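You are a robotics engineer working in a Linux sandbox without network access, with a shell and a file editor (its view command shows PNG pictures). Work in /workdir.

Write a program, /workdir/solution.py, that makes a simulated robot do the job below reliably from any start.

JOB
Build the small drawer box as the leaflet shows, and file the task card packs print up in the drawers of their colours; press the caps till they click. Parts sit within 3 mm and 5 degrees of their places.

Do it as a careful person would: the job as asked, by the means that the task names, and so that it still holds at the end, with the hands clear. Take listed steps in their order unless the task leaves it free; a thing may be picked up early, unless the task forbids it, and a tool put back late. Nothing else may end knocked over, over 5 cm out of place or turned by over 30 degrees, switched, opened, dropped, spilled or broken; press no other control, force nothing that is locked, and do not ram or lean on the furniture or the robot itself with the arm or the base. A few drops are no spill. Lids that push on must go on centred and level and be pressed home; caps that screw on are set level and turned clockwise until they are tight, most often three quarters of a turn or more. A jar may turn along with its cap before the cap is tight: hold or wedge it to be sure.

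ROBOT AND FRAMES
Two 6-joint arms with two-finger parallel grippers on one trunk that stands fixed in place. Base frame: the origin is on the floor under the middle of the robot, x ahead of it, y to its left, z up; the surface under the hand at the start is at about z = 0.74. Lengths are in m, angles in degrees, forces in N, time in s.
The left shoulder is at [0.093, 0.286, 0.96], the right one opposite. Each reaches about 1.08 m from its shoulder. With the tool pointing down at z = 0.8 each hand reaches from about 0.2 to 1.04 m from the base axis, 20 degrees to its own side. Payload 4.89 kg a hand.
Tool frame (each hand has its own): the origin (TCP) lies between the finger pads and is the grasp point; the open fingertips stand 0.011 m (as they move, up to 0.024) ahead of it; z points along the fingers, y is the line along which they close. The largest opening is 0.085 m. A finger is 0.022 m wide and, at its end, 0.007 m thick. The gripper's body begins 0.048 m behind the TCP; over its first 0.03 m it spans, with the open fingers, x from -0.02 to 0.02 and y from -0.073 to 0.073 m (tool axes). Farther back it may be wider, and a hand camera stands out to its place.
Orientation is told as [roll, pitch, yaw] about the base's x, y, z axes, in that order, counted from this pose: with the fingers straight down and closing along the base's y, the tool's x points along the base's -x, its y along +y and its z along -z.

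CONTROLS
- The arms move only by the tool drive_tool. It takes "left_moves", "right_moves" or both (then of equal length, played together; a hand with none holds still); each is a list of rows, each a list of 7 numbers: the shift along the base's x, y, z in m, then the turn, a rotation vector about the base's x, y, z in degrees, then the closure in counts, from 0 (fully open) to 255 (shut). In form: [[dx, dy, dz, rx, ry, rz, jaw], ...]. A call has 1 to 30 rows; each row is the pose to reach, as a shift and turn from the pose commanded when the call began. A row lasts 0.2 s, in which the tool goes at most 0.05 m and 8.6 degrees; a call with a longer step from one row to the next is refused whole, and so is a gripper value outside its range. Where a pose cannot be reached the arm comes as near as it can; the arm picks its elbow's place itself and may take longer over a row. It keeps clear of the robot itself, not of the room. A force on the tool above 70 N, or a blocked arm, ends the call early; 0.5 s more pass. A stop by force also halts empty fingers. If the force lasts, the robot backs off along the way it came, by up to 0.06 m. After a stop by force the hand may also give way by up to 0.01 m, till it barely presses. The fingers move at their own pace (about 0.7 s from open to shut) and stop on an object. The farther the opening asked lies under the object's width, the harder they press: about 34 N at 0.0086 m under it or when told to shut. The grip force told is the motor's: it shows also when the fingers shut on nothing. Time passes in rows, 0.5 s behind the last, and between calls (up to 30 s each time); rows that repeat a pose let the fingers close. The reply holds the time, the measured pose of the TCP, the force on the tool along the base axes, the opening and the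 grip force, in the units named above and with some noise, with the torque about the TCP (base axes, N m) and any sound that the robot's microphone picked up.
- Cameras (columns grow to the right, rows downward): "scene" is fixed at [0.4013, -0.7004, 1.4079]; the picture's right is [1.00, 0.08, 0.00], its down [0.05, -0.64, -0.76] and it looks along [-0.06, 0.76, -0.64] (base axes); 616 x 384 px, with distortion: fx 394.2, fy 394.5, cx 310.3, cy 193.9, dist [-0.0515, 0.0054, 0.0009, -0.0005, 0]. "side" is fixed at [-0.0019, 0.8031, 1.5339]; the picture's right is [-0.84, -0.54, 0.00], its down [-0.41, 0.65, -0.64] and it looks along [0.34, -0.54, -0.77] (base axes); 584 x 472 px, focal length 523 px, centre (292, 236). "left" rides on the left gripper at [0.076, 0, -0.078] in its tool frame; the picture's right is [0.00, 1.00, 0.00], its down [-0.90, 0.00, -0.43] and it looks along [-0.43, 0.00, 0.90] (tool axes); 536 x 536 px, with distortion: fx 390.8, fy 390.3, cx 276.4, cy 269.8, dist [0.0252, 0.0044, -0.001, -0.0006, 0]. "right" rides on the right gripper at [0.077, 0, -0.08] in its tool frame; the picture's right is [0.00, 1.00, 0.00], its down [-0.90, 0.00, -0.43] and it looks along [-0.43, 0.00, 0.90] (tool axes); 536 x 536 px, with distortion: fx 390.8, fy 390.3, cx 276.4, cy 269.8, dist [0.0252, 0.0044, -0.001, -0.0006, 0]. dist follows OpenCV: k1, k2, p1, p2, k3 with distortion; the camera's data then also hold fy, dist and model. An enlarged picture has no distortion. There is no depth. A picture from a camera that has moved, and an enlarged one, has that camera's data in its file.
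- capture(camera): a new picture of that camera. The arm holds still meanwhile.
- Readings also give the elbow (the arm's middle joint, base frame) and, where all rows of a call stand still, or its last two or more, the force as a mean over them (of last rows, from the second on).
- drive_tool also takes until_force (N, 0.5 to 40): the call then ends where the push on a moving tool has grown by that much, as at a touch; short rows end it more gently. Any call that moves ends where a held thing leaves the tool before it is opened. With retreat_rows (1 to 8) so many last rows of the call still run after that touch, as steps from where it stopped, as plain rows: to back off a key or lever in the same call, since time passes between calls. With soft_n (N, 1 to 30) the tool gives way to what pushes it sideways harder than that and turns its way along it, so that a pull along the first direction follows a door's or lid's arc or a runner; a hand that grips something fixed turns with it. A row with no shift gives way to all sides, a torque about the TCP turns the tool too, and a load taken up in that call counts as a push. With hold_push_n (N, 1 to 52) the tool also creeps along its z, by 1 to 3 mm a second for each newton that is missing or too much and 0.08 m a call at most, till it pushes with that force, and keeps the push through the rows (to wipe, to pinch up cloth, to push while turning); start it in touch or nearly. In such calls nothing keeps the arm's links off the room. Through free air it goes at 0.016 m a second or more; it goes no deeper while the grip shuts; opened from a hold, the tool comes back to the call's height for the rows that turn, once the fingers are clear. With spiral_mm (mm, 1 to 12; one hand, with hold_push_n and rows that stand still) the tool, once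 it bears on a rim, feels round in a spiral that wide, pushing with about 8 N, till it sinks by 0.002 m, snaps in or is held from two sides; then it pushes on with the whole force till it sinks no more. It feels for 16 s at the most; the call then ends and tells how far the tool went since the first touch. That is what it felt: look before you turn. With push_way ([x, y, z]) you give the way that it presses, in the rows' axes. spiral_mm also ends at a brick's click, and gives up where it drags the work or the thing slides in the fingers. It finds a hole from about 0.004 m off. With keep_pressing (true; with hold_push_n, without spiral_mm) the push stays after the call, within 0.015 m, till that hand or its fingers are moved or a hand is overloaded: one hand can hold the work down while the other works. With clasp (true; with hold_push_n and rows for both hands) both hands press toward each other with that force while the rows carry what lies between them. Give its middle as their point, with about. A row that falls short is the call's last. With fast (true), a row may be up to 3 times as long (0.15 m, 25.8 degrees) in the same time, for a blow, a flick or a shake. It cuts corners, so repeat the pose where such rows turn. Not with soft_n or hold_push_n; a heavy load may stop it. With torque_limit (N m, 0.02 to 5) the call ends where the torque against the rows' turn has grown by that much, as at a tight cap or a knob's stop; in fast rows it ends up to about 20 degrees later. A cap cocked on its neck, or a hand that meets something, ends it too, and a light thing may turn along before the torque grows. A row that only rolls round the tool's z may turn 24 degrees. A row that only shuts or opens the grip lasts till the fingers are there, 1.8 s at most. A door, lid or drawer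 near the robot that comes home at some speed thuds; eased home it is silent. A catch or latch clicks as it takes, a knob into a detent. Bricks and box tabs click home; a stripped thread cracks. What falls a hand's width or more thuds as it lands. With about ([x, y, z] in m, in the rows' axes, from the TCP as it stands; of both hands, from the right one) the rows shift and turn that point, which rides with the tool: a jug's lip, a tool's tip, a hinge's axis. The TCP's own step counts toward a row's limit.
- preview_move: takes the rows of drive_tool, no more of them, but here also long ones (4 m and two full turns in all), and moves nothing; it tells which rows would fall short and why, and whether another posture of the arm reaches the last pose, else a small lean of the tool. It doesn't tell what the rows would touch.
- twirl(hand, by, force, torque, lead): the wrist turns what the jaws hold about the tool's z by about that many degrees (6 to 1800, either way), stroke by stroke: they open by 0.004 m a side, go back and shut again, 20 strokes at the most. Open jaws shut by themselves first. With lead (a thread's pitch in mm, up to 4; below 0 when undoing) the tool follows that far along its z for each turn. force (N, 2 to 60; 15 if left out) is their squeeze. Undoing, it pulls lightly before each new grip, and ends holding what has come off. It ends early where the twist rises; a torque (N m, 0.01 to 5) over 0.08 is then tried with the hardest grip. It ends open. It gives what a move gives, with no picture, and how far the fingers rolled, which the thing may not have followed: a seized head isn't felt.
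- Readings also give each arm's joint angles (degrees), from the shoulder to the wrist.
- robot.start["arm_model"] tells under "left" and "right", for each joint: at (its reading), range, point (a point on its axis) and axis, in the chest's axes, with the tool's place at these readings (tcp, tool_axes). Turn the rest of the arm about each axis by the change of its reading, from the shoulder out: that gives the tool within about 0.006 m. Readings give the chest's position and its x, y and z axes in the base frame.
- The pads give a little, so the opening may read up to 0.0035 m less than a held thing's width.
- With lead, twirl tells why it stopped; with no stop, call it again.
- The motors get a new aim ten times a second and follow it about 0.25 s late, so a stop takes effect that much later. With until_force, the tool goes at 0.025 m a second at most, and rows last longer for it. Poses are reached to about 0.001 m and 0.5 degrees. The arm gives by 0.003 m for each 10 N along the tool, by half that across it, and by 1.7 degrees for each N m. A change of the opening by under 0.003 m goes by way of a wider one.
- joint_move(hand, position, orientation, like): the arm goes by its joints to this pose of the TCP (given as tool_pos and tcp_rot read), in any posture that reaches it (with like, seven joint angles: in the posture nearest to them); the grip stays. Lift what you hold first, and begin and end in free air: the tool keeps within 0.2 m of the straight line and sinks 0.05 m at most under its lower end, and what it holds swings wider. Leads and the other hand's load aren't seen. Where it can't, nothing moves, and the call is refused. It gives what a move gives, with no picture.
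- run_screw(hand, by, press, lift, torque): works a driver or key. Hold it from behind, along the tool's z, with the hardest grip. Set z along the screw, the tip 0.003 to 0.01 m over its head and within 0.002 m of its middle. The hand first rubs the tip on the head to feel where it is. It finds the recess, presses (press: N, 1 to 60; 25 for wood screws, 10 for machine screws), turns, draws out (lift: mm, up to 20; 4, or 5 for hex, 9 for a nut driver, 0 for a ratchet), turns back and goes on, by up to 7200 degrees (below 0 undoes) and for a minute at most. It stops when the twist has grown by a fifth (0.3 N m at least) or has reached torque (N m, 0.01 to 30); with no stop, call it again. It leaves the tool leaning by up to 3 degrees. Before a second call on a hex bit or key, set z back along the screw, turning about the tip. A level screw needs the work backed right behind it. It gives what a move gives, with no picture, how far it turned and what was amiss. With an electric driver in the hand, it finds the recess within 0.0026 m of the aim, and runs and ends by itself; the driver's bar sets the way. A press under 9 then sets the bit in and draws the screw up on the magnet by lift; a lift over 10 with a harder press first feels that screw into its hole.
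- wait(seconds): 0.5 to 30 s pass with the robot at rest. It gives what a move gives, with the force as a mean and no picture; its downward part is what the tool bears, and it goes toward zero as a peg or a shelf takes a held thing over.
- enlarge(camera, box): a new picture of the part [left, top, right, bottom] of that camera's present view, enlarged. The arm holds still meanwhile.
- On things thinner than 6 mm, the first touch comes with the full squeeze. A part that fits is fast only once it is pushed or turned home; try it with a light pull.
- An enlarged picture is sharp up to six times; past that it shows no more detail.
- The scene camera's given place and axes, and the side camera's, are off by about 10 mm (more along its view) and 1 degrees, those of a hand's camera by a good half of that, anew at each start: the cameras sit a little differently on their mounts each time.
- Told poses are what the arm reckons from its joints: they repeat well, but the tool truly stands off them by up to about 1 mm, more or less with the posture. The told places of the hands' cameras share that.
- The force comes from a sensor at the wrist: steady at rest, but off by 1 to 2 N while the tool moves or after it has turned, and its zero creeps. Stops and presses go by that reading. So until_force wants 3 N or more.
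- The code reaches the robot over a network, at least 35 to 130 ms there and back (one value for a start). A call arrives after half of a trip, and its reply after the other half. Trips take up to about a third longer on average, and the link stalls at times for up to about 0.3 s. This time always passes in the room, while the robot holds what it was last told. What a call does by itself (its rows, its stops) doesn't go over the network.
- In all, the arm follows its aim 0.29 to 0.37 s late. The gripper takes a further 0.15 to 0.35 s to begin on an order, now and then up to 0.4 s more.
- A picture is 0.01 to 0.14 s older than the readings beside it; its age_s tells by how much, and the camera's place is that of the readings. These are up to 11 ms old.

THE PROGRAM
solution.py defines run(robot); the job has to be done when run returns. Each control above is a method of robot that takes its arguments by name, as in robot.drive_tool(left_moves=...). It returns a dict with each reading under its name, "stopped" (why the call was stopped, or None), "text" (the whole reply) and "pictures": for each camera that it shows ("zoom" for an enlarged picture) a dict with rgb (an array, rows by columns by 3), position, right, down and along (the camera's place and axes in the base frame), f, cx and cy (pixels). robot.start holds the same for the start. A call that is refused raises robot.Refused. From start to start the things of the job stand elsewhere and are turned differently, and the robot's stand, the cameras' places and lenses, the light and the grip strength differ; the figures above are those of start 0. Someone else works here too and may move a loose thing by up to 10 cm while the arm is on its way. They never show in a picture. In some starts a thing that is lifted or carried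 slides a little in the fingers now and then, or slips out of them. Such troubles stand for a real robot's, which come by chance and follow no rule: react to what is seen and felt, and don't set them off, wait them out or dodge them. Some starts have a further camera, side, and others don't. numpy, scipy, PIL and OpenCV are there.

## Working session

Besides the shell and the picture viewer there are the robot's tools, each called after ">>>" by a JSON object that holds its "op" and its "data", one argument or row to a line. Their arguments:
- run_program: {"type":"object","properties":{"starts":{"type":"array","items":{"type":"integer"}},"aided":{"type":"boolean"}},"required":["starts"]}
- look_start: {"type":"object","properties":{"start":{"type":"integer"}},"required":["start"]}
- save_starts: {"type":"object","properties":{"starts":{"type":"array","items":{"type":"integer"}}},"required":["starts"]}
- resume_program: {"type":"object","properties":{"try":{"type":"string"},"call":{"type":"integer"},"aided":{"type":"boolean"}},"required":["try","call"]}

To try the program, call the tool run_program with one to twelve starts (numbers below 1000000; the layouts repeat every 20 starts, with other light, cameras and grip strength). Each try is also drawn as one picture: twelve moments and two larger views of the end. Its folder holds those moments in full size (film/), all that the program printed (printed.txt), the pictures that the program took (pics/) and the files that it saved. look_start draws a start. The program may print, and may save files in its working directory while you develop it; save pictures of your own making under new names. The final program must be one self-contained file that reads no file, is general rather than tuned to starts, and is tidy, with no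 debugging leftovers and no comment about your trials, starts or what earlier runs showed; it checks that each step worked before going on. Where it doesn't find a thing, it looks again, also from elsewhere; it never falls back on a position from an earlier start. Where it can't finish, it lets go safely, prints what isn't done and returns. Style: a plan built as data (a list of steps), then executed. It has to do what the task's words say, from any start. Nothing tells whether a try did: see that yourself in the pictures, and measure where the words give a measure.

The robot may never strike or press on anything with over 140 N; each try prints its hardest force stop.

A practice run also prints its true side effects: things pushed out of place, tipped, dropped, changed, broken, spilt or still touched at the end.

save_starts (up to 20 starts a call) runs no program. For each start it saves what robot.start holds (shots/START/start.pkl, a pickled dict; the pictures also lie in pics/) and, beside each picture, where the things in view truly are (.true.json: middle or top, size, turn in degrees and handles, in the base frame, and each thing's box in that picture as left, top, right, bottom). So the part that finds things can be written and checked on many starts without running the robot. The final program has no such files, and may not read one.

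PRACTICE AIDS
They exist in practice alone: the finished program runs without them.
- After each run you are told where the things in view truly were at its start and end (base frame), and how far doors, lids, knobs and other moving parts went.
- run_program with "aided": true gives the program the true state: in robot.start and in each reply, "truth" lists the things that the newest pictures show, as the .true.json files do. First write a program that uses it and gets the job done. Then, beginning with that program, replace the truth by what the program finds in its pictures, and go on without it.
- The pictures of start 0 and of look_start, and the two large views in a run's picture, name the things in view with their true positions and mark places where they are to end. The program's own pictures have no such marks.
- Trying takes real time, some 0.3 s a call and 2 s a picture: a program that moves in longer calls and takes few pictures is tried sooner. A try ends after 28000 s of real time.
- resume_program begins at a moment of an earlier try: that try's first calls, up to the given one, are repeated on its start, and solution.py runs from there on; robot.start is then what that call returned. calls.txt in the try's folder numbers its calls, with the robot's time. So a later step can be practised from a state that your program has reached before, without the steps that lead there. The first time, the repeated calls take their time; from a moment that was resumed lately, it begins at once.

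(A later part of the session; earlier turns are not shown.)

```bash
cd /workdir && cat src/c_parts.py src/d_find.py
```

```text
# ---------------------------------------------------------------- parts
# Each part has its origin under its middle; x runs across the box and y to its back.

TABLE = 740.0
COLOURS = ("green", "yellow", "pink", "blue")
SIDES = (1, -1)


def patch(x, y, z, step=6.0):
    """Points that fill a level rectangle."""
    low, high = box(x, y, 0)
    spans = [np.linspace(a, b, int(np.ceil((b - a) / step)) + 1) for a, b in zip(low[:2], high[:2])]
    return np.array(list(itertools.product(*spans, [z])))


def loop(points, z):
    return [((*a, z), (*b, z)) for a, b in zip(points, points[1:] + points[:1])]


def border(x, y, z):
    return edges(box(x, y, (z, z)))


def short_edges(*solids):
    return [(a, b) for a, b in edges(*solids) if np.linalg.norm(np.subtract(a, b)) < 4]


def dots(lines, spacing=10.0):
    return Shape([], lines, spacing).points


def mirrored(items, axis=0):
    return [*items, *(np.multiply(item, 1 - 2 * np.eye(3)[axis]) for item in items)]


@dataclass(eq=False)
class Kind:
    """A kind of part.

    pattern lists (tint, whether it is there, points); twins are the yaws that the pattern can't tell apart,
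    and the part itself is the same again after a turn by period.
    """
    name: str
    shape: Shape
    pattern: list
    twins: tuple = (0,)
    period: int = 360
    grips: list = field(default_factory=list)

    def __post_init__(self):
        self.bounds = np.array([self.shape.solids[:, 0].min(axis=0), self.shape.solids[:, 1].max(axis=0)])
        self.middle = self.bounds.mean(axis=0)
        self.radius = np.linalg.norm(self.bounds[1] - self.middle)


FLOOR, POST_TOP, PIN_TOP = 12.0, 141.5, 156.0
PINS = [(58.75 * x, 42.5 * y) for y in SIDES for x in SIDES]
FRONT_POST = [(53.5, -46), (64, -46), (64, -34), (61, -34), (61, -39), (56.5, -39), (56.5, -34), (53.5, -34)]
BACK_POST = [(53.5, 34), (56.5, 34), (56.5, 39), (61, 39), (61, 34), (64, 34), (64, 54), (53.5, 54),
             (53.5, 49.75), (58.5, 49.75), (58.5, 45.25), (53.5, 45.25)]
POSTS = mirrored([box((53.5, 64), span, (FLOOR, POST_TOP)) for span in ((-46, -34), (34, 54))])
BASE = box(70, 60, (0, FLOOR))
FRAME = Kind("frame", Shape(
    [BASE, *POSTS, *(box((x - 2.5, x + 2.5), (y - 2.5, y + 2.5), (POST_TOP, PIN_TOP)) for x, y in PINS)],
    [*edges(BASE), *border(45, (-58.1, -48.9), FLOOR + 0.2), *(line for line in edges(*POSTS) if line[0][2] != line[1][2]),
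     *mirrored(loop(FRONT_POST, POST_TOP) + loop(BACK_POST, POST_TOP)) * 3,
     *(line for x, y in PINS for line in ring(x, y, PIN_TOP, 1.6))]),
    [("navy", True, patch(64, (-42, 54), 10, 12)), ("white", True, patch(40, (-54, -53), 10)),
     ("navy", False, dots(border(77, 67, 7), 15))])

RUNNERS = [box((-10.25, -5.25), 43, (z - 3, z)) for z in (33, 66, 99)]
SIDE_SOLIDS = [box(1.75, 38.3, (0, 129)), box((-5.25, -1.75), 33.25, (0, 129)), *RUNNERS]
SIDE = Kind("side panel", Shape(SIDE_SOLIDS, edges(*SIDE_SOLIDS) + short_edges(*SIDE_SOLIDS[:2]) * 6),
            [*(("navy", True, patch((-2, -2), 31, z)) for z in (125, 112)),
             ("navy", False, np.vstack([patch((-2, -2), (44, 50), 125), patch((-2, -2), (-44, -50), 125)])),
             ("navy", False, np.vstack([patch((x, x), 30, 133) for x in (-11, 7)]))], (0, 180))

BACK_SOLID = box(57.75, 1.75, (0, 129))
BACK = Kind("back panel", Shape([BACK_SOLID], edges(BACK_SOLID) + short_edges(BACK_SOLID) * 12),
            [*(("navy", True, patch(53, 0, z)) for z in (125, 112)),
             ("navy", False, np.vstack(mirrored([patch((63, 69), 0, 125)]))),
             ("navy", False, np.vstack([patch(50, (y, y), 133) for y in (-8, 8)]))], period=180)

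RIM = 28.0
WALLS = [*mirrored([box((50, 52.5), 43.75, (0, RIM))]), box(52.5, (41.25, 43.75), (0, RIM)), box(52.5, (-43.75, -40.75), (0, RIM))]
KNOB_LINES = [*mirrored([((7, -58, 14), (7, -52.5, 14)), ((3.8, -51, 14), (3.8, -44.5, 14))]),
              *(apply(shift(0, y, 14) @ turn(x=90), line) for y in (-61.25, -51.75) for line in ring(0, 0, 0, 6.8)[:6])]
DRAWER = Kind("drawer", Shape(
    [*WALLS, box(52.5, 43.75, (0, 4)), box(1.25, 43.75, (0, 17)), box(4.5, (-61.25, -51.75), (9.5, 18.5))],
    [*edges(box(52.5, 43.75, (0, RIM))), *border(49.75, (-40.75, 41.25), RIM), *mirrored([((1.25, -40, 17), (1.25, 40, 17))]),
     *KNOB_LINES * 2]),
    [("strong", True, dots(border(46, 37, 22) + border(20, 15, 22))), ("strong", False, dots(border(60, 51, 16)))], (0, 180))

PACK = Kind("pack", Shape([box(20, 35, (0, 18))], edges(box(20, 35, (0, 18))) + mirrored([((-20, 7, 18), (20, 7, 18))], 1), 2),
            [("strong", True, patch(16, 4, 18)), *(("pale", True, part) for part in mirrored([patch(16, (12, 31), 18)], 1)),
             ("strong", False, dots(border(27, 14, 18), 6))])

LID = box(70, 56, (0, 5))
PLATE = Kind("top plate", Shape(
    [LID, box(30, 6, (19, 26)), *mirrored([box((22, 30), 5.5, (5, 19))])],
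    [*edges(LID), *border(30, 6, 26), *(line for x, y in PINS for line in ring(x, y, 5, 3.9))]),
    [("navy", True, np.vstack(mirrored([patch(64, (18, 50), 4, 12)], 1))), ("metal", True, patch(25, 2, 26)),
     ("navy", False, dots(border(76, 62, 4), 15))], period=180)

CAP = Kind("cap", Shape([box(5.6, 5.6, (0, 12)), box(7.4, 3, (0, 12)), box(3, 7.4, (0, 12)), box(3.5, 3.5, (0, 15))],
                        ring(0, 0, 0, 8, 24) + ring(0, 0, 12, 8, 24) + ring(0, 0, 15, 5, 24)),
           [("black", True, patch(4, 4, 9, 4)), ("black", False, dots(ring(0, 0, 9, 14, 16)))], period=30)

LEAFLET = Kind("leaflet", Shape([box(213, (0, 345), (-260, 0))], []), [])
LEAFLET_PLAN_VIEW = patch((61, 141), (22, 82), 0)


@dataclass(eq=False)
class Grip:
    """The tool's pose on a part, the part's width there and the opening to come with."""
    pose: np.ndarray
    width: float
    opening: int
    cost: float = 0.0


def grips(spots, yaws, width, opening, leans=(0, -12, 12, -25, 25), cost=0.0):
    """Grips whose fingertips end at these spots."""
    return [Grip(tool_pose(x, y, z, yaw, lean) @ shift(z=-fingertip(width) - abs(lean) / 12),
                 width, opening, cost + abs(lean) / 6)
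            for x, y, z in spots for yaw in yaws for lean in leans]


ACROSS, ALONG = (90, -90), (0, 180)
FRAME.grips = grips([(59 * side, y, 111) for side in SIDES for y in (-40, 44)], ACROSS, 10.4, 34, (0,))
SIDE.grips = grips([(-1.75, 0, 106)], ACROSS, 7, 26, (0, -15, 15))
BACK.grips = grips([(0, 0, 104)], ALONG, 3.5, 24, (0, -15, 15))
DRAWER.grips = (grips([(0, -2, 7)], ACROSS, 2.5, 22, (0, -12, 12, -22, 22))
                + grips([(x, y, 10) for x in (-20, 20) for y in (-42.25, 42.4)], ALONG, 3, 22, cost=6))
KNOB_GRIPS = [Grip(tool_pose(0, y, z, -90, lean), 14, 36, cost) for y, z, lean, cost in ((-70.2, 27.5, 37, 0), (-68.3, 28.2, 28, 4))]
PACK.grips = (grips([(0, 0, 10)], ACROSS, 40, 56) + grips([(0, 0, 10)], ACROSS, 40, 47, cost=4)
              + grips([(0, 0, 10)], ALONG, 70, 84, cost=6) + grips([(0, -15, 10), (0, 15, 10)], ACROSS, 40, 50, cost=9))
PLATE.grips = grips([(0, 0, 11)], ALONG, 12, 36)
CAP.grips = grips([(0, 0, 4)], range(0, 360, 30), 16, 32, (0, -15, 15, -28, 28))


# ---------------------------------------------------------------- finding parts

CHART_CORNER, CHART_SIZE, CELL = np.array([120.0, -760.0]), (420, 760), 2.0
HUES = {"green": (120, 40, 0.27), "yellow": (47, 14, 0.53), "pink": (341, 25, 0.28), "blue": (210, 13, 0.36)}


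def table_colour(views):
    """The colour that the grey table has in these views."""
    pixels = np.vstack([view.tone[view.open_area() > 0][::7] for view in views])
    light = pixels.max(axis=1)
    pixels = pixels[(light > np.percentile(light, 35)) & (light < 250)]
    casts, cast = np.log(pixels[:, ::2] + 1) - np.log(pixels[:, 1:2] + 1), np.zeros(2)
    for radius in (0.2, 0.12, 0.08, 0.05, 0.05):
        near = np.linalg.norm(casts - cast, axis=1) < radius
        cast = np.median(casts[near], axis=0)
    return np.median(pixels[near], axis=0)


def tinted(view, tint, colour=None):
    """A mask of the pixels that have this tint."""
    hue, strength, light = view.shades
    navy = (np.abs(hue - 230) < 14) & (strength > 0.24) & (light < 0.95)
    if tint == "navy":
        return navy
    if tint == "white":
        return (strength < 0.2) & (light > 0.6)
    if tint == "metal":
        return (strength < 0.22) & (light > 0.25)
    if tint == "wood":
        return (np.abs(hue - 38) < 9) & (strength > 0.2) & (strength < 0.5) & (light > 0.3)
    if tint == "black":
        span = int(36 * view.focal[0] / (view.eye[2] - TABLE))
        ground = cv2.morphologyEx(light, cv2.MORPH_CLOSE, np.ones((span, span), np.uint8))
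        return (light < np.minimum(0.62, 0.66 * ground)) & (light * strength < 0.11) & ~navy
    middle, width, least = HUES[colour]
    if tint == "strong":
        return (np.abs(wrap(hue - middle)) < width) & (strength > least) & (light > 0.06) & ~(navy & (hue > 219))
    return (np.abs(wrap(hue - middle)) < width + 15) & (strength > 0.04) & (strength < least) & (light > 0.45)


def chart(views, tint, colour, z):
    """A map of the level z: the share of the views that show this tint there."""
    cells = np.float32([[0, 0], [40, 0], [0, 40], [40, 40]])
    total = np.zeros((*CHART_SIZE[::-1], 2), np.float32)
    for view in views:
        near = cells + np.float32((view.at_height(view.size / 2, z)[:2] - CHART_CORNER) / CELL)
        pixels = view.project(np.c_[CHART_CORNER + near * CELL, np.full(4, z)])
        layers = np.dstack([view.steepness * tinted(view, tint, colour), view.steepness])
        total += cv2.warpPerspective(layers, cv2.getPerspectiveTransform(np.float32(pixels), near), CHART_SIZE)
    return cv2.GaussianBlur(total[..., 0] / (total[..., 1] + 0.01), (0, 0), 0.6)


def search(kind, colour, views, floor=TABLE + 3):
    """Where this kind's pattern shows on the table: (likeness, pose), the best first."""
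    charts = {key: chart(views, key[0], colour, floor + key[1]) for key in {(tint, points[0, 2]) for tint, _, points in kind.pattern}}

    def likeness(places):
        shares = {True: [], False: []}
        for tint, there, points in kind.pattern:
            spots = (points[:, 0] + 1j * points[:, 1]) * np.exp(1j * np.radians(places[:, 2:]))
            cells = (np.dstack([spots.real, spots.imag]) + places[:, None, :2] - CHART_CORNER) / CELL
            shares[there].append(sample(charts[tint, points[0, 2]], cells).mean(axis=1))
        return (np.min(shares[True], axis=0) + np.mean(shares[True], axis=0)) / 2 - np.mean(shares[False], axis=0)

    chance = np.random.default_rng(0)
    tint, _, points = kind.pattern[0]
    seeds = np.argwhere(charts[tint, points[0, 2]] > 0.4)[:, ::-1] * CELL + CHART_CORNER
    if not len(seeds):
        return []
    places = np.c_[chance.choice(seeds, 30000), chance.uniform(-180, 180, 30000)]
    places = places[np.argsort(-likeness(places))]
    found, apart = [], max(14, 0.4 * min(kind.bounds[1, :2] - kind.bounds[0, :2]))
    while len(places) and len(found) < (30 if kind is CAP else 12):
        place = places[0]
        for size in (4, 3, 2, 1, 0.5):
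            tries = np.vstack([place, place + size * chance.normal(size=(200, 3))])
            scores = likeness(tries)
            place = tries[scores.argmax()]
        places = places[1:][np.linalg.norm(places[1:, :2] - place[:2], axis=1) > apart]
        found.append((scores.max(), level(*place[:2], floor, place[2])))
    found.sort(key=lambda entry: -entry[0])
    return [entry for k, entry in enumerate(found) if all(distance(entry[1], pose) > apart for _, pose in found[:k])]


def clearest(kind, pose, views, count=4):
    """The views that show this place best."""
    points = apply(pose, corners(kind.bounds))
    shares = [np.mean(cv2.remap(view.steepness, np.float32(view.project(points)[None]), None, cv2.INTER_NEAREST) ** 0.15)
              for view in views]
    return [views[k] for k in np.argsort(shares)[::-1][:count] if shares[k] > 0.3]


def title_lead(pose, views):
    """How much more ink a pack shows at its title end than at the other."""
    def ink(points):
        lights = [sample(view.tone, view.project(apply(pose, points))[None]).sum(axis=2) for view in views]
        return np.median([light.std() / light.mean() for light in lights])

    title, foot = mirrored([patch(15, (20, 30), 18, 0.5)], 1)
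    return ink(title) - ink(foot)


def settle(kind, guess, views, others, twins=None):
    """The best fit of a part that lies about there."""
    views = clearest(kind, guess, views)
    if kind in (SIDE, BACK):
        spread = (3, 3, 2, 1.5, 1.5, 3)
    elif kind in (FRAME, CAP):
        spread = (3, 3, 3, 1, 1, 3 * (kind is FRAME))
    else:
        spread = (3, 3, 3, 3, 3, 3)
    found = max((fit(kind.shape, guess @ turn(z=yaw), views, spread, others) for yaw in twins or kind.twins), key=lambda f: f.support)
    if kind is PACK and views and not twins and title_lead(found.pose, views) < 0:
        found.pose = found.pose @ turn(z=180)
    return found


def agreement(thing, pose, views, others):
    """The share of the thing's visible pattern that has the right tint."""
    hits = []
    for view, (tint, there, points) in itertools.product(views, thing.kind.pattern):
        if there:
            points = apply(pose, points)
            pixels = np.round(view.project(points)).astype(int).clip(0, view.size - 1)
            seen = view.open_area()[pixels[:, 1], pixels[:, 0]] > 0
            for shape, place in others:
                seen &= ~shape.hides(place, view.eye, points)
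            hits += list(tinted(view, tint, thing.colour)[pixels[seen, 1], pixels[seen, 0]])
    return np.mean(hits) if len(hits) > 5 else 1.0


def convincing(thing, found, views, others):
    return found.support > 0.55 and (bool(thing.carrier) or agreement(thing, found.pose, views, others) > 0.5)
```

```bash
cd /workdir && cat src/e_bench.py
```

```text
# ---------------------------------------------------------------- the bench

# Where each camera stands to see the whole table: x, y to its own side, z, yaw and lean.
SURVEY = ((370, 410, 1210, 0, 25), (620, 420, 1220, 0, 25), (500, 300, 1180, -60, 10), (640, 190, 1230, 0, 28),
          (400, 160, 1200, 0, 25), (360, 170, 1200, 0, -8), (400, 50, 1200, 0, -5))
HOVER, SAFE = 65.0, 1040.0


@dataclass(eq=False)
class Thing:
    """A part or a fixture; its offset counts from what carries it, else from the base."""
    kind: Kind
    colour: str = None
    offset: np.ndarray = None
    carrier: object = None
    lost: bool = True

    @property
    def name(self):
        return f"{self.colour} {self.kind.name}" if self.colour else self.kind.name

    @property
    def pose(self):
        return self.carrier.pose @ self.offset if self.carrier else self.offset

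    def put(self, pose, carrier=None):
        self.offset, self.carrier, self.lost = inverse(carrier.pose) @ pose if carrier else pose, carrier, False

    def rides_on(self, other):
        return self is other or self.carrier is other or isinstance(self.carrier, Thing) and self.carrier.rides_on(other)

    def hull(self, margin=0.0):
        return apply(self.pose, corners(self.kind.bounds + [[-margin], [margin]]))

    def distances(self, points):
        """How far each point is from this thing; below zero inside it."""
        solids = self.kind.shape.solids if self.kind in (FRAME, PLATE) else self.kind.bounds[None]
        beyond = np.abs(apply(inverse(self.pose), points)[:, None] - solids.mean(axis=1)) - (solids[:, 1] - solids[:, 0]) / 2
        return (np.linalg.norm(beyond.clip(0), axis=2) + beyond.max(axis=2).clip(None, 0)).min(axis=1)


def fixture(name, solid, pose):
    return Thing(Kind(name, Shape([solid], []), []), offset=pose, lost=False)


def find_leaflet(spots, views):
    """The leaflet on its stand: the widest steep plane that these spots lie in."""
    spots = spots[(np.abs(spots[:, 2] - TABLE - 180) < 145) & (np.abs(spots[:, 1] - 80) < 450)]
    sparse = spots[np.unique(np.round(spots / 20), axis=0, return_index=True)[1]]
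    best = []
    for a, b, c in np.random.default_rng(0).choice(sparse, (3000, 3)) if len(sparse) else []:
        normal = unit(np.cross(b - a, c - a))
        near = sparse[np.abs((sparse - a) @ normal) < 4]
        if 0.3 < abs(normal[2]) < 0.7 and len(near) > len(best):
            best = near
    if len(best) < 10:
        raise Setback("the leaflet is not to be seen")
    normal = np.linalg.svd(best - best.mean(axis=0), full_matrices=False)[2][2]
    normal *= np.sign(normal[2])
    across = unit(np.cross([0, 0, 1], normal))
    pose = shift(*best.mean(axis=0))
    pose[:3, :3] = np.c_[across, np.cross(normal, across), normal]
    pose = pose @ shift(y=(TABLE - pose[2, 3]) / pose[2, 1])
    # The navy plan view in the bottom row tells where the sheet lies within its plane.
    offsets = np.arange(-180, 181, 4)
    points = np.array([apply(pose @ shift(x), LEAFLET_PLAN_VIEW) for x in offsets])
    navy = sum(sample(np.float32(tinted(view, "navy") * view.open_area()), view.project(points)) for view in views)
    return Thing(LEAFLET, offset=pose @ shift(offsets[navy.mean(axis=1).argmax()]), lost=False)


def find_boards(views, middle):
    """The wooden boards that lie on the table round this point."""
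    wood = np.uint8(chart(views, "wood", None, TABLE + 6) > 0.5)
    wood = cv2.morphologyEx(wood, cv2.MORPH_OPEN, np.ones((5, 5), np.uint8))
    count, labels = cv2.connectedComponents(cv2.dilate(wood, np.ones((5, 5), np.uint8)))
    boards = []
    for label in range(1, count):
        cells = np.argwhere((labels == label) & (wood > 0))[:, ::-1] * CELL + CHART_CORNER
        centre, size, yaw = cv2.minAreaRect(np.float32(cells))
        if len(cells) > 1500 and max(size) < 500 and np.linalg.norm(centre - middle) < 500:
            boards.append(fixture("board", box(size[0] / 2 + 1, size[1] / 2 + 1, (0, 6)), level(*centre, TABLE, yaw)))
    return boards


class Bench:
    """The two hands, and what is known of the things on the table."""

    def __init__(self, robot):
        self.hands = [Hand(robot, "left"), Hand(robot, "right")]
        self.frame, self.plate, self.back = Thing(FRAME), Thing(PLATE), Thing(BACK)
        self.sides, self.caps = [Thing(SIDE) for _ in SIDES], [Thing(CAP) for _ in PINS]
        self.drawers = {colour: Thing(DRAWER, colour) for colour in COLOURS}
        self.packs = {colour: [Thing(PACK, colour) for _ in SIDES] for colour in COLOURS}
        self.parts = [self.plate, self.frame, self.back, *self.sides, *self.drawers.values(),
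                      *itertools.chain(*self.packs.values()), *self.caps]
        self.boards, self.leaflet, self.site, self.area = [], None, None, None
        self.tried = Counter()

    # -- room

    def around(self, *ignored):
        """Everything whose place is known, without these and what they carry."""
        return [thing for thing in (*self.parts, *self.boards, self.leaflet)
                if thing and thing.offset is not None and not any(thing.rides_on(other) for other in ignored if other)]

    def screens(self, thing):
        """What may hide this thing from a camera."""
        return [(other.kind.shape, other.pose) for other in self.around(*self.boards) if other is not thing and not other.lost]

    def gaps(self, points, *ignored):
        """How near these points come to each thing, where that is under 50 mm."""
        gaps = [50.0]
        for thing in self.around(*ignored):
            hull = thing.hull(50)
            near = points[((points > hull.min(axis=0)) & (points < hull.max(axis=0))).all(axis=1)]
            if len(near):
                gaps.append(thing.distances(near).min())
        return np.array(gaps)

    def make_way(self, hand):
        for other in self.hands:
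            if other is not hand and distance(other.pose, self.rest_pose(other)) > 30:
                self.route(other, self.rest_pose(other))

    def allows(self, hand, *poses):
        self.make_way(hand)
        return hand.previews(*poses)

    def travel(self, hand, goal):
        """Takes the hand up, over everything in the way and down to the goal."""
        self.make_way(hand)
        self.route(hand, goal)

    @staticmethod
    def rest_pose(hand):
        return tool_pose(330, 620 * hand.side, 1080)

    def route(self, hand, goal):
        body, margin = gripper_points(round(hand.gap) if hand.load else 85)[::2], 30
        if hand.load:
            body, margin = np.vstack([body, apply(hand.load.offset, skin(hand.load.kind.bounds, 12))]), 14
        lowest = max(hand.pose[2, 3], goal[2, 3])
        for z in np.arange(lowest, max(lowest + 1, 1200), 20):
            start, end = (raised(pose, z - pose[2, 3]) for pose in (hand.pose, goal))
            way = hand.swing(start, end)
            points = np.vstack([apply(pose, body) for a, b in zip([start, *way], way) for pose in between(a, b, 25, 9)])
            if points[:, 2].min() > TABLE + 25 and self.gaps(points, hand).min() > margin:
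                break
        hand.drive([*between(hand.pose, start, 40, 8), start, *way, end, *between(end, goal, 40, 8), goal, goal])

    # -- looking

    def look_at(self, thing, count=2, margin=15.0, hand=None):
        """Pictures of the thing and this much round it, from directions that differ."""
        middle, screens = apply(thing.pose, thing.kind.middle), self.screens(thing)
        marks = apply(thing.pose, skin(thing.kind.bounds, 30))
        options = []
        for arm, yaw, lean, far in itertools.product([hand] if hand else self.hands, range(0, 360, 30), (0, 12, 26, 40), (0, 70)):
            pose = tool_pose(*middle, yaw, lean) @ shift(*-arm.mount[:3, 3])
            back = (pose @ arm.mount)[:3, :3] @ [0, 0.12, -1]
            pose = shift(*back * (max(1.7 * (thing.kind.radius + margin) + 70, (SAFE - pose[2, 3]) / back[2]) + far)) @ pose
            if arm.reaches(pose) and abs(arm.wrist(pose)) < 125:
                eye = (pose @ arm.mount)[:3, 3]
                hidden = np.mean(np.any([shape.hides(place, eye, marks) for shape, place in screens] or [[0]], axis=0))
                cost = 10 * hidden + far / 90 + np.linalg.norm(middle[:2] - arm.base) / 150
                options.append((cost, arm, pose, unit(eye - middle)))
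        views, ways = [], []
        while options and len(views) < count:
            options.sort(key=lambda o: o[0] + angle(o[1].pose, o[2]) / 90 + sum(
                12 * max(0, 0.6 - np.linalg.norm(o[3] - way)) + 3 * (o[1] is not view.hand) for way, view in zip(ways, views)))
            _, arm, pose, way = options.pop(0)
            if self.gaps(apply(pose, gripper_points(85))).min() > 35 and self.allows(arm, pose):
                arm.set_gap(FULL_GAP)
                self.travel(arm, pose)
                views.append(arm.look(thing.hull(margin)))
                ways.append(way)
        return views

    def confirm(self, thing, views):
        """Whether the views show the thing about where it is thought to be; if so, its place is put right."""
        found = settle(thing.kind, thing.pose, views, self.screens(thing), twins=(0,))
        good = convincing(thing, found, views, self.screens(thing))
        if good:
            thing.put(found.pose, thing.carrier)
        return good

    def spot(self, things, views):
        """Looks for lost things of one sort in these views, and once more at each doubtful place."""
        def taken(pose):
            points = apply(pose, [kind.middle, [0, 0, 5]])
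            return any(other.distances(points).min() < 3 or np.linalg.norm(points[0] - apply(other.pose, other.kind.middle)) < 14
                       for other in self.around(*self.boards) if not other.lost)

        def remoteness(pose):
            return min([distance(pose, other.pose) for other in self.parts if not other.lost], default=0) / 1500

        kind, colour = things[0].kind, things[0].colour
        candidates = [(likeness - remoteness(pose), pose) for likeness, pose in search(kind, colour, views)]
        candidates = sorted((entry for entry in candidates if entry[0] > 0.3 and not taken(entry[1])), key=lambda entry: -entry[0])
        fits = [(likeness, settle(kind, pose, views, self.screens(None))) for likeness, pose in candidates[:2 * len(things) + 1]]
        for likeness, found in sorted(fits, key=lambda entry: -entry[0] - entry[1].support):
            thing = next((thing for thing in things if thing.lost), None)
            if thing and likeness + found.support > 0.9 and not taken(found.pose):
                candidate = Thing(kind, colour, found.pose)
                if likeness < (0.72 if kind is CAP else 0.55) or found.support < 0.7:
                    nearer = self.look_at(candidate)
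                    found = settle(kind, found.pose, nearer, self.screens(None))
                    if not convincing(candidate, found, nearer, self.screens(None)):
                        continue
                thing.put(found.pose)
        return not any(thing.lost for thing in things)

    def overview(self, hand, aside=0.0):
        views = []
        hand.set_gap(FULL_GAP)
        for x, y, z, yaw, lean in SURVEY:
            pose = tool_pose(x + aside, y * hand.side + 40 + aside, z, yaw * hand.side, lean) @ shift(*-CAMERA_MOUNT[:3, 3])
            self.travel(hand, pose)
            views.append(hand.look())
        return views

    def find_again(self, thing):
        """Finds a thing that is not where it was: first round that place, then all over the table."""
        thing.put(thing.pose)
        thing.lost = True
        place = Thing(thing.kind, offset=level(*thing.pose[:2, 3], TABLE))
        if self.spot([thing], self.look_at(place, 3, max(30, 170 - thing.kind.radius))):
            return
        if not self.spot([thing], [view for hand in self.hands for view in self.overview(hand, 25)]):
            raise Setback(f"the {thing.name} is not to be seen")

    # -- handling

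    def choose(self, thing, goals, holds):
        """The hand, grip and goal that leave the most room at both ends."""
        def crowding(tool, opening, *ignored):
            gaps = self.gaps(apply(tool, gripper_points(opening)), thing, *ignored)
            return np.inf if gaps.min() < 0.5 else np.sum((12 - gaps).clip(0) ** 2) / 10

        options = []
        for grip in holds:
            tool = thing.pose @ grip.pose
            hands = [hand for hand in self.hands if hand.reaches(tool) and hand.reaches(raised(tool, HOVER))]
            here = grip.cost + 2 * self.tried[thing, grip] ** 2 + crowding(tool, grip.opening) if hands else np.inf
            for hand, goal in itertools.product(hands if here < np.inf else [], goals):
                end = goal @ grip.pose
                if hand.reaches(end):
                    effort = (abs(hand.wrist(tool)) + 2 * abs(hand.wrist(end))) / 120 + np.linalg.norm(tool[:2, 3] - hand.base) / 100
                    options.append([here + effort, False, hand, grip, goal])
        while options:
            options.sort(key=lambda option: option[0])
            cost, complete, hand, grip, goal = options.pop(0)
            if not complete:
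                options.append([cost + crowding(goal @ grip.pose, round(grip.width + 8)), True, hand, grip, goal])
            elif cost < np.inf and self.allows(hand, raised(thing.pose @ grip.pose, HOVER), thing.pose @ grip.pose):
                return hand, grip, goal
        return None

    def approach(self, thing, hand, grip):
        """Brings the open fingers round the thing; gives whether it is still there between them."""
        hand.set_gap(FULL_GAP)
        self.travel(hand, raised(thing.pose @ grip.pose, HOVER))
        if not self.confirm(thing, [hand.look(thing.hull(12))]):
            return False
        tool = thing.pose @ grip.pose
        hand.grip(grip.opening)
        hand.move(raised(tool, thing.hull()[:, 2].max() + 35 - tool[2, 3]), rest=0)
        hand.move(tool, step=10, until_force=8)
        if distance(hand.pose, tool) < 2.5 and self.stays(thing, hand.look()):
            return True
        hand.rise(HOVER)
        return False

    def stays(self, thing, view):
        found = fit(thing.kind.shape, thing.pose, [view], (2, 2, 1, 1, 1, 2), self.screens(thing))
        return found.support > 0.7 and distance(found.pose, thing.pose) < 3.5

    def take(self, thing, goals, holds):
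        """Grips the thing so that it can go to one of the goals; gives the hand and that goal, if there are such."""
        choice = self.choose(thing, goals, holds)
        if not choice:
            return None
        hand, grip, goal = choice
        self.tried[thing, grip] += 1
        if not self.approach(thing, hand, grip):
            self.lose(thing, "is not where it was seen")
        hand.grip(0)
        if abs(hand.gap - grip.width + 1) > 3.5:
            hand.grip(grip.opening)
            hand.rise(HOVER)
            self.lose(thing, "is not between the fingers")
        seen = apply(inverse(hand.pose), (thing.pose @ grip.pose)[:3, 3])
        thing.put(hand.pose @ shift(seen[0]) @ inverse(grip.pose), hand)
        hand.load, hand.source = thing, hand.pose
        return hand, goal

    def lose(self, thing, why):
        thing.lost = True
        raise Setback(f"the {thing.name} {why}")

    def check_load(self, hand, view):
        """Measures how the held thing sits in the fingers, also where it has slid between them."""
        def measure(slide):
            return fit(thing.kind.shape, thing.pose @ pads @ slide @ inverse(pads), [view], (2, 0.4, 2, 0.7, 3, 0.7),
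                       self.screens(thing), axes=pads @ inverse(slide))

        thing = hand.load
        pads = inverse(thing.offset) @ shift(z=15)
        found = measure(np.eye(4))
        if found.support < 0.85:
            slides = [shift(x, 0, z) @ turn(y=tip) for x in range(-30, 31, 6) for z in (0, 7) for tip in (-10, 0, 10)]
            found = max([found, *map(measure, slides)], key=lambda other: other.evidence + 10 * (other is found))
        if found.support < 0.6:
            raise Setback(f"the {thing.name} does not sit in the fingers as it should")
        thing.put(found.pose, hand)

    def release(self, hand, carrier=None, wider=14.0):
        thing, hand.load = hand.load, None
        thing.put(thing.pose, carrier)
        hand.grip(min(hand.gap + wider, FULL_GAP))
```

```bash
cd /workdir && cat src/f_job.py
```

```text
# ---------------------------------------------------------------- places

STAGE = shift(y=-132)
LANE = box(92, (-215, 78), (0, 30))
BACK_SLOT = shift(0, 47.5, FLOOR)
SIDE_SLOTS = (shift(58.75, 0, FLOOR), level(-58.75, 0, FLOOR, 180))
SHELVES = [shift(z=FLOOR + 33 * k) for k in range(len(COLOURS))]
POCKETS = [shift(25.5 * side, 0, 4) for side in SIDES]
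PLATE_SEAT = shift(z=POST_TOP)
CAP_SEATS = [shift(x, y, POST_TOP + 5.5) for x, y in PINS]


def holding(hand, pose):
    """The tool's pose that gives the held thing this pose."""
    return pose @ inverse(hand.load.offset)


def upright(pose, height=0.0):
    """The pose stood straight, about the point at this height on its axis."""
    return level(*apply(pose, [0, 0, height]), yaw_of(pose)) @ shift(z=-height)


def turns(thing, pose):
    """All the poses in which the thing is the same as in this one."""
    return [pose @ turn(z=yaw) for yaw in range(0, 360, thing.kind.period)]


def lies_at(thing, pose, slack=2.6, swing=4.5):
    error = inverse(pose) @ thing.pose
    twist = 0 if thing.kind is CAP else wrap(yaw_of(error), thing.kind.period)
    return (np.linalg.norm(apply(error, thing.kind.middle) - thing.kind.middle) < slack
            and np.hypot(tilt_of(error), twist) < swing)


def table_area(bench):
    """The part of the table that is sure to be there: all between the things, and back to the leaflet's stand."""
    points = [point[:2] for thing in bench.parts + bench.boards for point in thing.hull()]
    points += [(bench.leaflet.pose[0, 3] + 170, point[1]) for board in bench.boards for point in board.hull()]
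    return cv2.convexHull(np.float32(points))


def on_table(bench, points):
    return all(cv2.pointPolygonTest(bench.area, point[:2].tolist(), False) >= 0 for point in points)


def in_lane(bench, site):
    lane = fixture("lane", LANE, site)
    return [thing for thing in bench.parts if thing is not bench.frame and not thing.carrier
            and lane.distances(apply(thing.pose, skin(thing.kind.bounds, 15))).min() < 0]


def choose_site(bench):
    """Where the frame can stand on the bare table with its front to the robot and room for a drawer before it."""
    floor = np.vstack([patch(70, 60, 3, 20), apply(STAGE, patch(53, 44, 3, 20))])
    tall = skin(FRAME.bounds, 30)
    x, y = bench.frame.pose[:2, 3]
    options = []
    for dx, dy in itertools.product(range(-140, 141, 20), range(-130, 131, 10)):
        site = level(x + dx, y + dy, TABLE, -90)
        flat = min([50, *(board.distances(apply(site, floor)).min() for board in bench.boards)])
        room = min(thing.distances(apply(site, tall)).min() for thing in (bench.leaflet, bench.back, *bench.sides))
        if flat > 10 and room > 25 and on_table(bench, apply(site @ STAGE, corners(box(50, 30, 0)))):
            options.append((len(in_lane(bench, site)) - min(flat, 30) / 15 - min(room, 70) / 25 - site[0, 3] / 200, site))
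    if not options:
        raise Setback("there is no room to build the box")
    return min(options, key=lambda option: option[0])[1]


def free_places(bench, thing):
    """Places out of the way where the thing could be laid; roomy, flat and near ones first."""
    lane, reach = fixture("lane", LANE, bench.site), np.linalg.norm(thing.kind.bounds[1, :2])
    low, high = bench.area[:, 0].min(axis=0), bench.area[:, 0].max(axis=0)
    spots = patch((low[0], high[0]), (low[1], high[1]), TABLE + 10, 12)
    rooms = np.min([other.distances(spots) - 30 * (other.hull()[:, 2].max() > TABLE + 60)
                    for other in (lane, *bench.around(thing, *bench.boards))], axis=0) - reach
    options = []
    for spot, room in zip(spots[rooms > 2], rooms[rooms > 2]):
        if on_table(bench, dots(ring(*spot, reach), 50)):
            rim = dots(ring(*spot[:2], TABLE + 3, max(reach, 40)), 20)
            on_board = np.any([board.distances(rim) < 0 for board in bench.boards] or [[False]], axis=0)
            cramped = min(np.linalg.norm(spot[:2] - hand.base) for hand in bench.hands) < 295
            cost = np.linalg.norm(spot - thing.pose[:3, 3]) / 15 - min(room, 25) + 25 * (on_board.any() != on_board.all()) + 25 * cramped
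            options.append((cost, level(*spot[:2], TABLE + 6 * on_board.any(), yaw_of(thing.pose))))
    places = []
    for _, place in sorted(options, key=lambda option: option[0]):
        if len(places) < 3 and all(distance(place, other) > 20 for other in places):
            places.append(place)
    return [place @ turn(z=yaw) for place in places for yaw in (0, 90, 180, 270)]


# ---------------------------------------------------------------- carrying

def holds_on(bench, thing):
    """The grips that are free on the thing as it is."""
    filled = thing.kind is DRAWER and any(other.carrier is thing for other in bench.parts)
    return KNOB_GRIPS if filled else thing.kind.grips


def lift(hand):
    hand.move(raised(hand.pose, 30), step=12, rest=0)


def lay_down(bench, hand, goal):
    """Sets the held thing down and looks whether it stands there."""
    thing = hand.load
    bench.travel(hand, holding(hand, raised(goal, 30)))
    bench.check_load(hand, hand.look(thing.hull(10)))
    hand.move(holding(hand, raised(goal, 12)), rest=1)
    hand.move(holding(hand, raised(goal, -1.5)), step=3, until_force=6)
    bench.release(hand)
    thing.put(goal)
    hand.rise(HOVER)
    if not bench.confirm(thing, [hand.look(thing.hull(12))]):
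        bench.lose(thing, "does not lie where it was put")


def lay_aside(bench, thing):
    taken = bench.take(thing, free_places(bench, thing), holds_on(bench, thing))
    if not taken:
        raise Setback(f"no hand gets at the {thing.name}")
    lift(taken[0])
    lay_down(bench, *taken)


def fetch(bench, thing, goals):
    """Lifts the thing so that it can go to one of the goals, by way of a free place if need be."""
    taken = bench.take(thing, goals, holds_on(bench, thing))
    if not taken and thing.kind not in (SIDE, BACK):
        lay_aside(bench, thing)
        taken = bench.take(thing, goals, holds_on(bench, thing))
    if not taken:
        bench.lose(thing, "is out of reach")
    lift(taken[0])
    return taken


def clear_lane(bench, site, wanted):
    for thing in in_lane(bench, site):
        if thing is not wanted:
            lay_aside(bench, thing)


def measure_frame(bench, hand=None):
    frame = bench.frame
    if not bench.confirm(frame, bench.look_at(frame, hand=hand)):
        bench.lose(frame, "is not where it was")
    frame.put(upright(frame.pose, 70))


def prepare(bench, thing, goals):
    """Measures the frame with the hand that is going to bring this thing to it."""
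    choice = bench.choose(thing, goals, holds_on(bench, thing))
    measure_frame(bench, choice and choice[0])


def aim(bench, view):
    """Measures the frame in a picture from the hand that holds a part over it."""
    frame = bench.frame
    found = fit(FRAME.shape, frame.pose, [view], (1.5, 1.5, 0.5, 0.2, 0.2, 0.7), bench.screens(frame), axes=PLATE_SEAT)
    if found.support < 0.6:
        bench.lose(frame, "is not where it was")
    frame.put(upright(found.pose, POST_TOP))


def feel_in(hand, mouth, depth, offsets):
    """Lowers the held part from over the mouth into it, trying these offsets till it goes in.

    It always comes down in stages, because the joints have some play and settle only while they turn one way.
    """
    for offset in offsets:
        place = mouth @ shift(*offset)
        hand.move(holding(hand, raised(place, 14)), step=5, rest=0, until_force=10)
        for height in (7, 2):
            hand.move(holding(hand, raised(place, height)), step=5, rest=0, until_force=8)
        hand.move(holding(hand, raised(place, -depth)), step=1.2, rest=1, until_force=5)
        if not hand.stopped:
            return shift(*offset)
    raise Setback(f"the {hand.load.name} does not go in")


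def leave_seated(bench, hand, carrier, seat, wider=14.0):
    """Lets go of the held thing in its seat and measures how it sits."""
    thing = hand.load
    bench.release(hand, carrier, wider)
    thing.offset = seat
    hand.rise(HOVER)
    check_seated(bench, thing, seat, [hand.look(thing.hull(12))])


def check_seated(bench, thing, seat, views):
    """Checks the thing in these views and, where they leave a doubt, along with its carrier in new ones."""
    if bench.confirm(thing, views) and lies_at(thing, thing.carrier.pose @ seat):
        return
    thing.offset = seat
    views = bench.look_at(thing, 3, 30)
    bench.confirm(thing.carrier, views)
    if not bench.confirm(thing, views):
        bench.lose(thing, "is not to be seen in its place")
    if not lies_at(thing, thing.carrier.pose @ seat):
        raise Setback(f"the {thing.name} does not sit in its place")


# ---------------------------------------------------------------- the steps

def put_back(bench):
    """Sets down what a hand still holds where it came from."""
    for hand in bench.hands:
        if hand.load:
            thing = hand.load
            if hand.gap > 1:
                bench.travel(hand, raised(hand.source, 50))
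                hand.move(raised(hand.source, -1), step=4, until_force=8)
            bench.release(hand)
            thing.lost = True
            hand.rise(HOVER)


def hands_empty(bench):
    return not any(hand.load for hand in bench.hands)


def survey(bench):
    views, spots = [], []
    for hand in bench.hands:
        own = bench.overview(hand, 15 * bench.tried[hand])
        bench.tried[hand] += 1
        hand.mount = CAMERA_MOUNT
        spots.append(calibrate(hand, own))
        hand.white = table_colour(own)
        views += own
    bench.leaflet = find_leaflet(np.vstack(spots), views)
    for name, things in itertools.groupby([thing for thing in bench.parts if thing.lost], lambda thing: thing.name):
        if name == SIDE.name:
            views += bench.look_at(bench.back, 2, 70)
        if not bench.spot(list(things), views):
            raise Setback(f"a {name} is not to be seen")
    bench.boards = find_boards(views, bench.frame.pose[:2, 3])
    bench.area = table_area(bench)
    bench.site = choose_site(bench)


def surveyed(bench):
    return bench.site is not None


def find_strays(bench):
    for thing in bench.parts:
        if thing.lost:
            bench.find_again(thing)


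def all_found(bench):
    return not any(thing.lost for thing in bench.parts)


def stand_frame(bench):
    clear_lane(bench, bench.site, bench.frame)
    lay_down(bench, *fetch(bench, bench.frame, [bench.site]))


def frame_stands(bench):
    in_use = any(thing.carrier is bench.frame for thing in bench.parts)
    return surveyed(bench) and lies_at(bench.frame, bench.site, *((120, 25) if in_use else (8, 4)))


def fit_panel(bench, panel, slot):
    if panel.kind is BACK:
        prepare(bench, panel, turns(panel, bench.frame.pose @ slot))
    hand, goal = fetch(bench, panel, turns(panel, bench.frame.pose @ slot))
    slot = inverse(bench.frame.pose) @ goal
    # Outside the frame the panel's near end stands out against the light table.
    bench.travel(hand, holding(hand, bench.frame.pose @ shift(*24 * unit(slot[:2, 3]), PIN_TOP + 4) @ slot))
    ends = panel.hull(7)
    bench.check_load(hand, hand.look(ends[apply(inverse(hand.pose), ends)[:, 0] > 0]))
    aim(bench, hand.look())
    goal = bench.frame.pose @ slot
    hand.move(holding(hand, raised(goal, PIN_TOP - 4)))
    offsets = [(0, 0), (0.6, 0), (-0.6, 0), (0, 0.9), (0, -0.9), (1.2, 0), (-1.2, 0), (0.6, 0.9), (-0.6, -0.9), (-0.6, 0.9), (0.6, -0.9)]
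    goal = goal @ feel_in(hand, raised(goal, POST_TOP - FLOOR), 7, offsets if panel.kind is SIDE else [o[::-1] for o in offsets])
    hand.move(holding(hand, raised(goal, 4)), step=5, rest=0, until_force=15)
    hand.move(holding(hand, raised(goal, -5)), step=1.5, until_force=6)
    if panel.pose[2, 3] > goal[2, 3] + 3:
        raise Setback(f"the {panel.name} sticks in its grooves")
    leave_seated(bench, hand, bench.frame, slot)


def in_frame(bench, thing, seat):
    return thing.carrier is bench.frame and not thing.lost and lies_at(thing, bench.frame.pose @ seat)


def stage_drawer(bench, drawer):
    clear_lane(bench, bench.frame.pose, drawer)
    lay_down(bench, *fetch(bench, drawer, [bench.frame.pose @ STAGE]))


def staged(bench, drawer):
    return not drawer.lost and (drawer.carrier is bench.frame or lies_at(drawer, bench.frame.pose @ STAGE, 20, 6))


def file_pack(bench, pack, drawer):
    others = [other.pose for other in bench.parts if other.carrier is drawer and other is not pack]
    pocket = max(POCKETS, key=lambda place: min((distance(drawer.pose @ place, other) for other in others), default=0))
    hand, goal = fetch(bench, pack, [raised(drawer.pose @ pocket, RIM)])
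    bench.travel(hand, holding(hand, raised(goal, 15)))
    view = hand.look()
    bench.check_load(hand, view)
    if not bench.confirm(drawer, [view]):
        bench.lose(drawer, "is not where it was")
    tool = holding(hand, upright(drawer.pose) @ pocket)
    tool = raised(tool, drawer.pose[2, 3] + RIM + 1 - apply(tool, gripper_points(round(hand.gap)))[:, 2].min())
    hand.move(raised(tool, 16), rest=1)
    hand.move(tool, step=4, until_force=5)
    if hand.stopped and distance(hand.pose, tool) > 2:
        bench.lose(drawer, "is in the way of the pack")
    leave_seated(bench, hand, drawer, pocket, 9)


def filed(bench, pack, drawer):
    return pack.carrier is drawer and not pack.lost and any(lies_at(pack, drawer.pose @ pocket, 3, 5) for pocket in POCKETS)


def enter_drawer(bench, drawer, shelf):
    """Brings the drawer's back end onto its runners; gives the hand and where the drawer is to end."""
    prepare(bench, drawer, [bench.frame.pose @ shelf @ shift(y=-110)])
    goal = bench.frame.pose @ shelf
    hand, _ = fetch(bench, drawer, [goal @ shift(y=-110)])
    hand.move(holding(hand, goal @ shift(0, -125, 3)), step=20)
    bench.check_load(hand, hand.look())
    for x, z in ((0, 1), (0, 1.8), (0, 0.3), (0.9, 1), (-0.9, 1), (0, 2.6)):
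        way = goal @ shift(x, 0, z)
        for y in (-104, -97, -93):
            hand.move(holding(hand, way @ shift(y=y)), step=10, rest=0)
        hand.move(holding(hand, way @ shift(y=-78)), step=2, until_force=3)
        if not hand.stopped:
            return hand, way
    hand.move(holding(hand, goal @ shift(0, -125, 3)), step=10)
    raise Setback(f"the {drawer.name} catches at the opening")


def slide_drawer(bench, drawer, shelf):
    if drawer.carrier is bench.frame:
        taken = bench.take(drawer, [drawer.pose], KNOB_GRIPS)
        if not taken:
            raise Setback(f"no hand gets at the {drawer.name}")
        hand, way = taken[0], bench.frame.pose @ shelf
    else:
        hand, way = enter_drawer(bench, drawer, shelf)
    hand.move(holding(hand, way), step=4, until_force=8)
    bench.release(hand, bench.frame)
    hand.move(shift(*-25 * way[:3, 1]) @ raised(hand.pose, 10), step=15, rest=0)
    hand.rise(HOVER)
    view = hand.look()
    bench.confirm(bench.frame, [view])
    check_seated(bench, drawer, shelf, [view])


def fit_plate(bench, plate, seat):
    prepare(bench, plate, turns(plate, bench.frame.pose @ seat))
    hand, goal = fetch(bench, plate, turns(plate, bench.frame.pose @ seat))
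    seat = inverse(bench.frame.pose) @ goal
    bench.travel(hand, holding(hand, raised(goal, 32)))
    bench.check_load(hand, hand.look())
    goal = goal @ feel_in(hand, raised(goal, PIN_TOP - POST_TOP), 7, [(0, 0), (1.5, 0), (-1.5, 0), (0, 1.5), (0, -1.5)])
    hand.move(holding(hand, raised(goal, -3)), step=2, until_force=8)
    leave_seated(bench, hand, bench.frame, seat)


def press_cap(bench, cap, seat):
    hand, goal = fetch(bench, cap, turns(cap, raised(bench.frame.pose @ seat, 10)))
    seat = inverse(bench.frame.pose) @ raised(goal, -10)
    # Held a little away from the camera, the cap leaves its pin in view.
    bench.travel(hand, holding(hand, raised(goal, 18)) @ shift(x=-14))
    bench.check_load(hand, hand.look(cap.hull(10)))
    aim(bench, hand.look())
    goal, clicks = bench.frame.pose @ seat, hand.clicks
    goal = goal @ feel_in(hand, raised(goal, PIN_TOP - seat[2, 3]), 5, [(0, 0), (1.4, 0), (-1.4, 0), (0, 1.4), (0, -1.4)])
    for push in (14, 8, 8):
        hand.move(holding(hand, raised(goal, -12)), step=1, until_force=push)
        if hand.clicks > clicks:
            leave_seated(bench, hand, bench.frame, seat)
            return
    raise Setback("the cap does not click")


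def clear_hands(bench):
    for hand in sorted(bench.hands, key=lambda hand: hand.pose[2, 3]):
        bench.route(hand, bench.rest_pose(hand))


def hands_clear(bench):
    return all(distance(hand.pose, bench.rest_pose(hand)) < 30 for hand in bench.hands)


# ---------------------------------------------------------------- the plan

TRIES, ROUNDS = 5, 150


@dataclass(eq=False)
class Step:
    """What to do, and how to tell that it is done."""
    text: str
    action: object
    done: object
    arguments: tuple = ()


def make_plan(bench):
    plan = [Step("free the hands", put_back, hands_empty),
            Step("find the parts", survey, surveyed),
            Step("find what has moved", find_strays, all_found),
            Step("stand the frame with its front to the robot", stand_frame, frame_stands),
            Step("slide in the back panel", fit_panel, in_frame, (bench.back, BACK_SLOT))]
    plan += [Step(f"slide in side panel {k}", fit_panel, in_frame, pair) for k, pair in enumerate(zip(bench.sides, SIDE_SLOTS), 1)]
    for colour, shelf in zip(COLOURS, SHELVES):
        drawer = bench.drawers[colour]
        plan.append(Step(f"lay the {colour} drawer before the box", stage_drawer, staged, (drawer,)))
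        plan += [Step(f"file {colour} pack {k}", file_pack, filed, (pack, drawer)) for k, pack in enumerate(bench.packs[colour], 1)]
        plan.append(Step(f"slide in the {colour} drawer", slide_drawer, in_frame, (drawer, shelf)))
    plan.append(Step("set the top plate on the pins", fit_plate, in_frame, (bench.plate, PLATE_SEAT)))
    plan += [Step(f"press on cap {k}", press_cap, in_frame, pair) for k, pair in enumerate(zip(bench.caps, CAP_SEATS), 1)]
    return plan + [Step("take the hands away", clear_hands, hands_clear)]


def run(robot):
    """Always does the first step of the plan that is not done, so a mishap leads back to the step that mends it."""
    def open_steps():
        return [step for step in plan if not step.done(bench, *step.arguments)]

    def attempt(step):
        try:
            step.action(bench, *step.arguments)
        except (Setback, robot.Refused) as setback:
            print(f"While trying to {step.text}: {setback}.")
        return step.done(bench, *step.arguments)

    bench = Bench(robot)
    plan, failures = make_plan(bench), Counter()
    for _ in range(ROUNDS):
        step = next(iter(open_steps()), None)
        if not step or failures[step] == TRIES:
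            break
        failures[step] = 0 if attempt(step) else failures[step] + 1
    for step in (plan[0], plan[-1]):
        if step in open_steps():
            attempt(step)
    print("\n".join(f"Not done: {step.text}." for step in open_steps()) or "The box is built and the packs are filed.")
```

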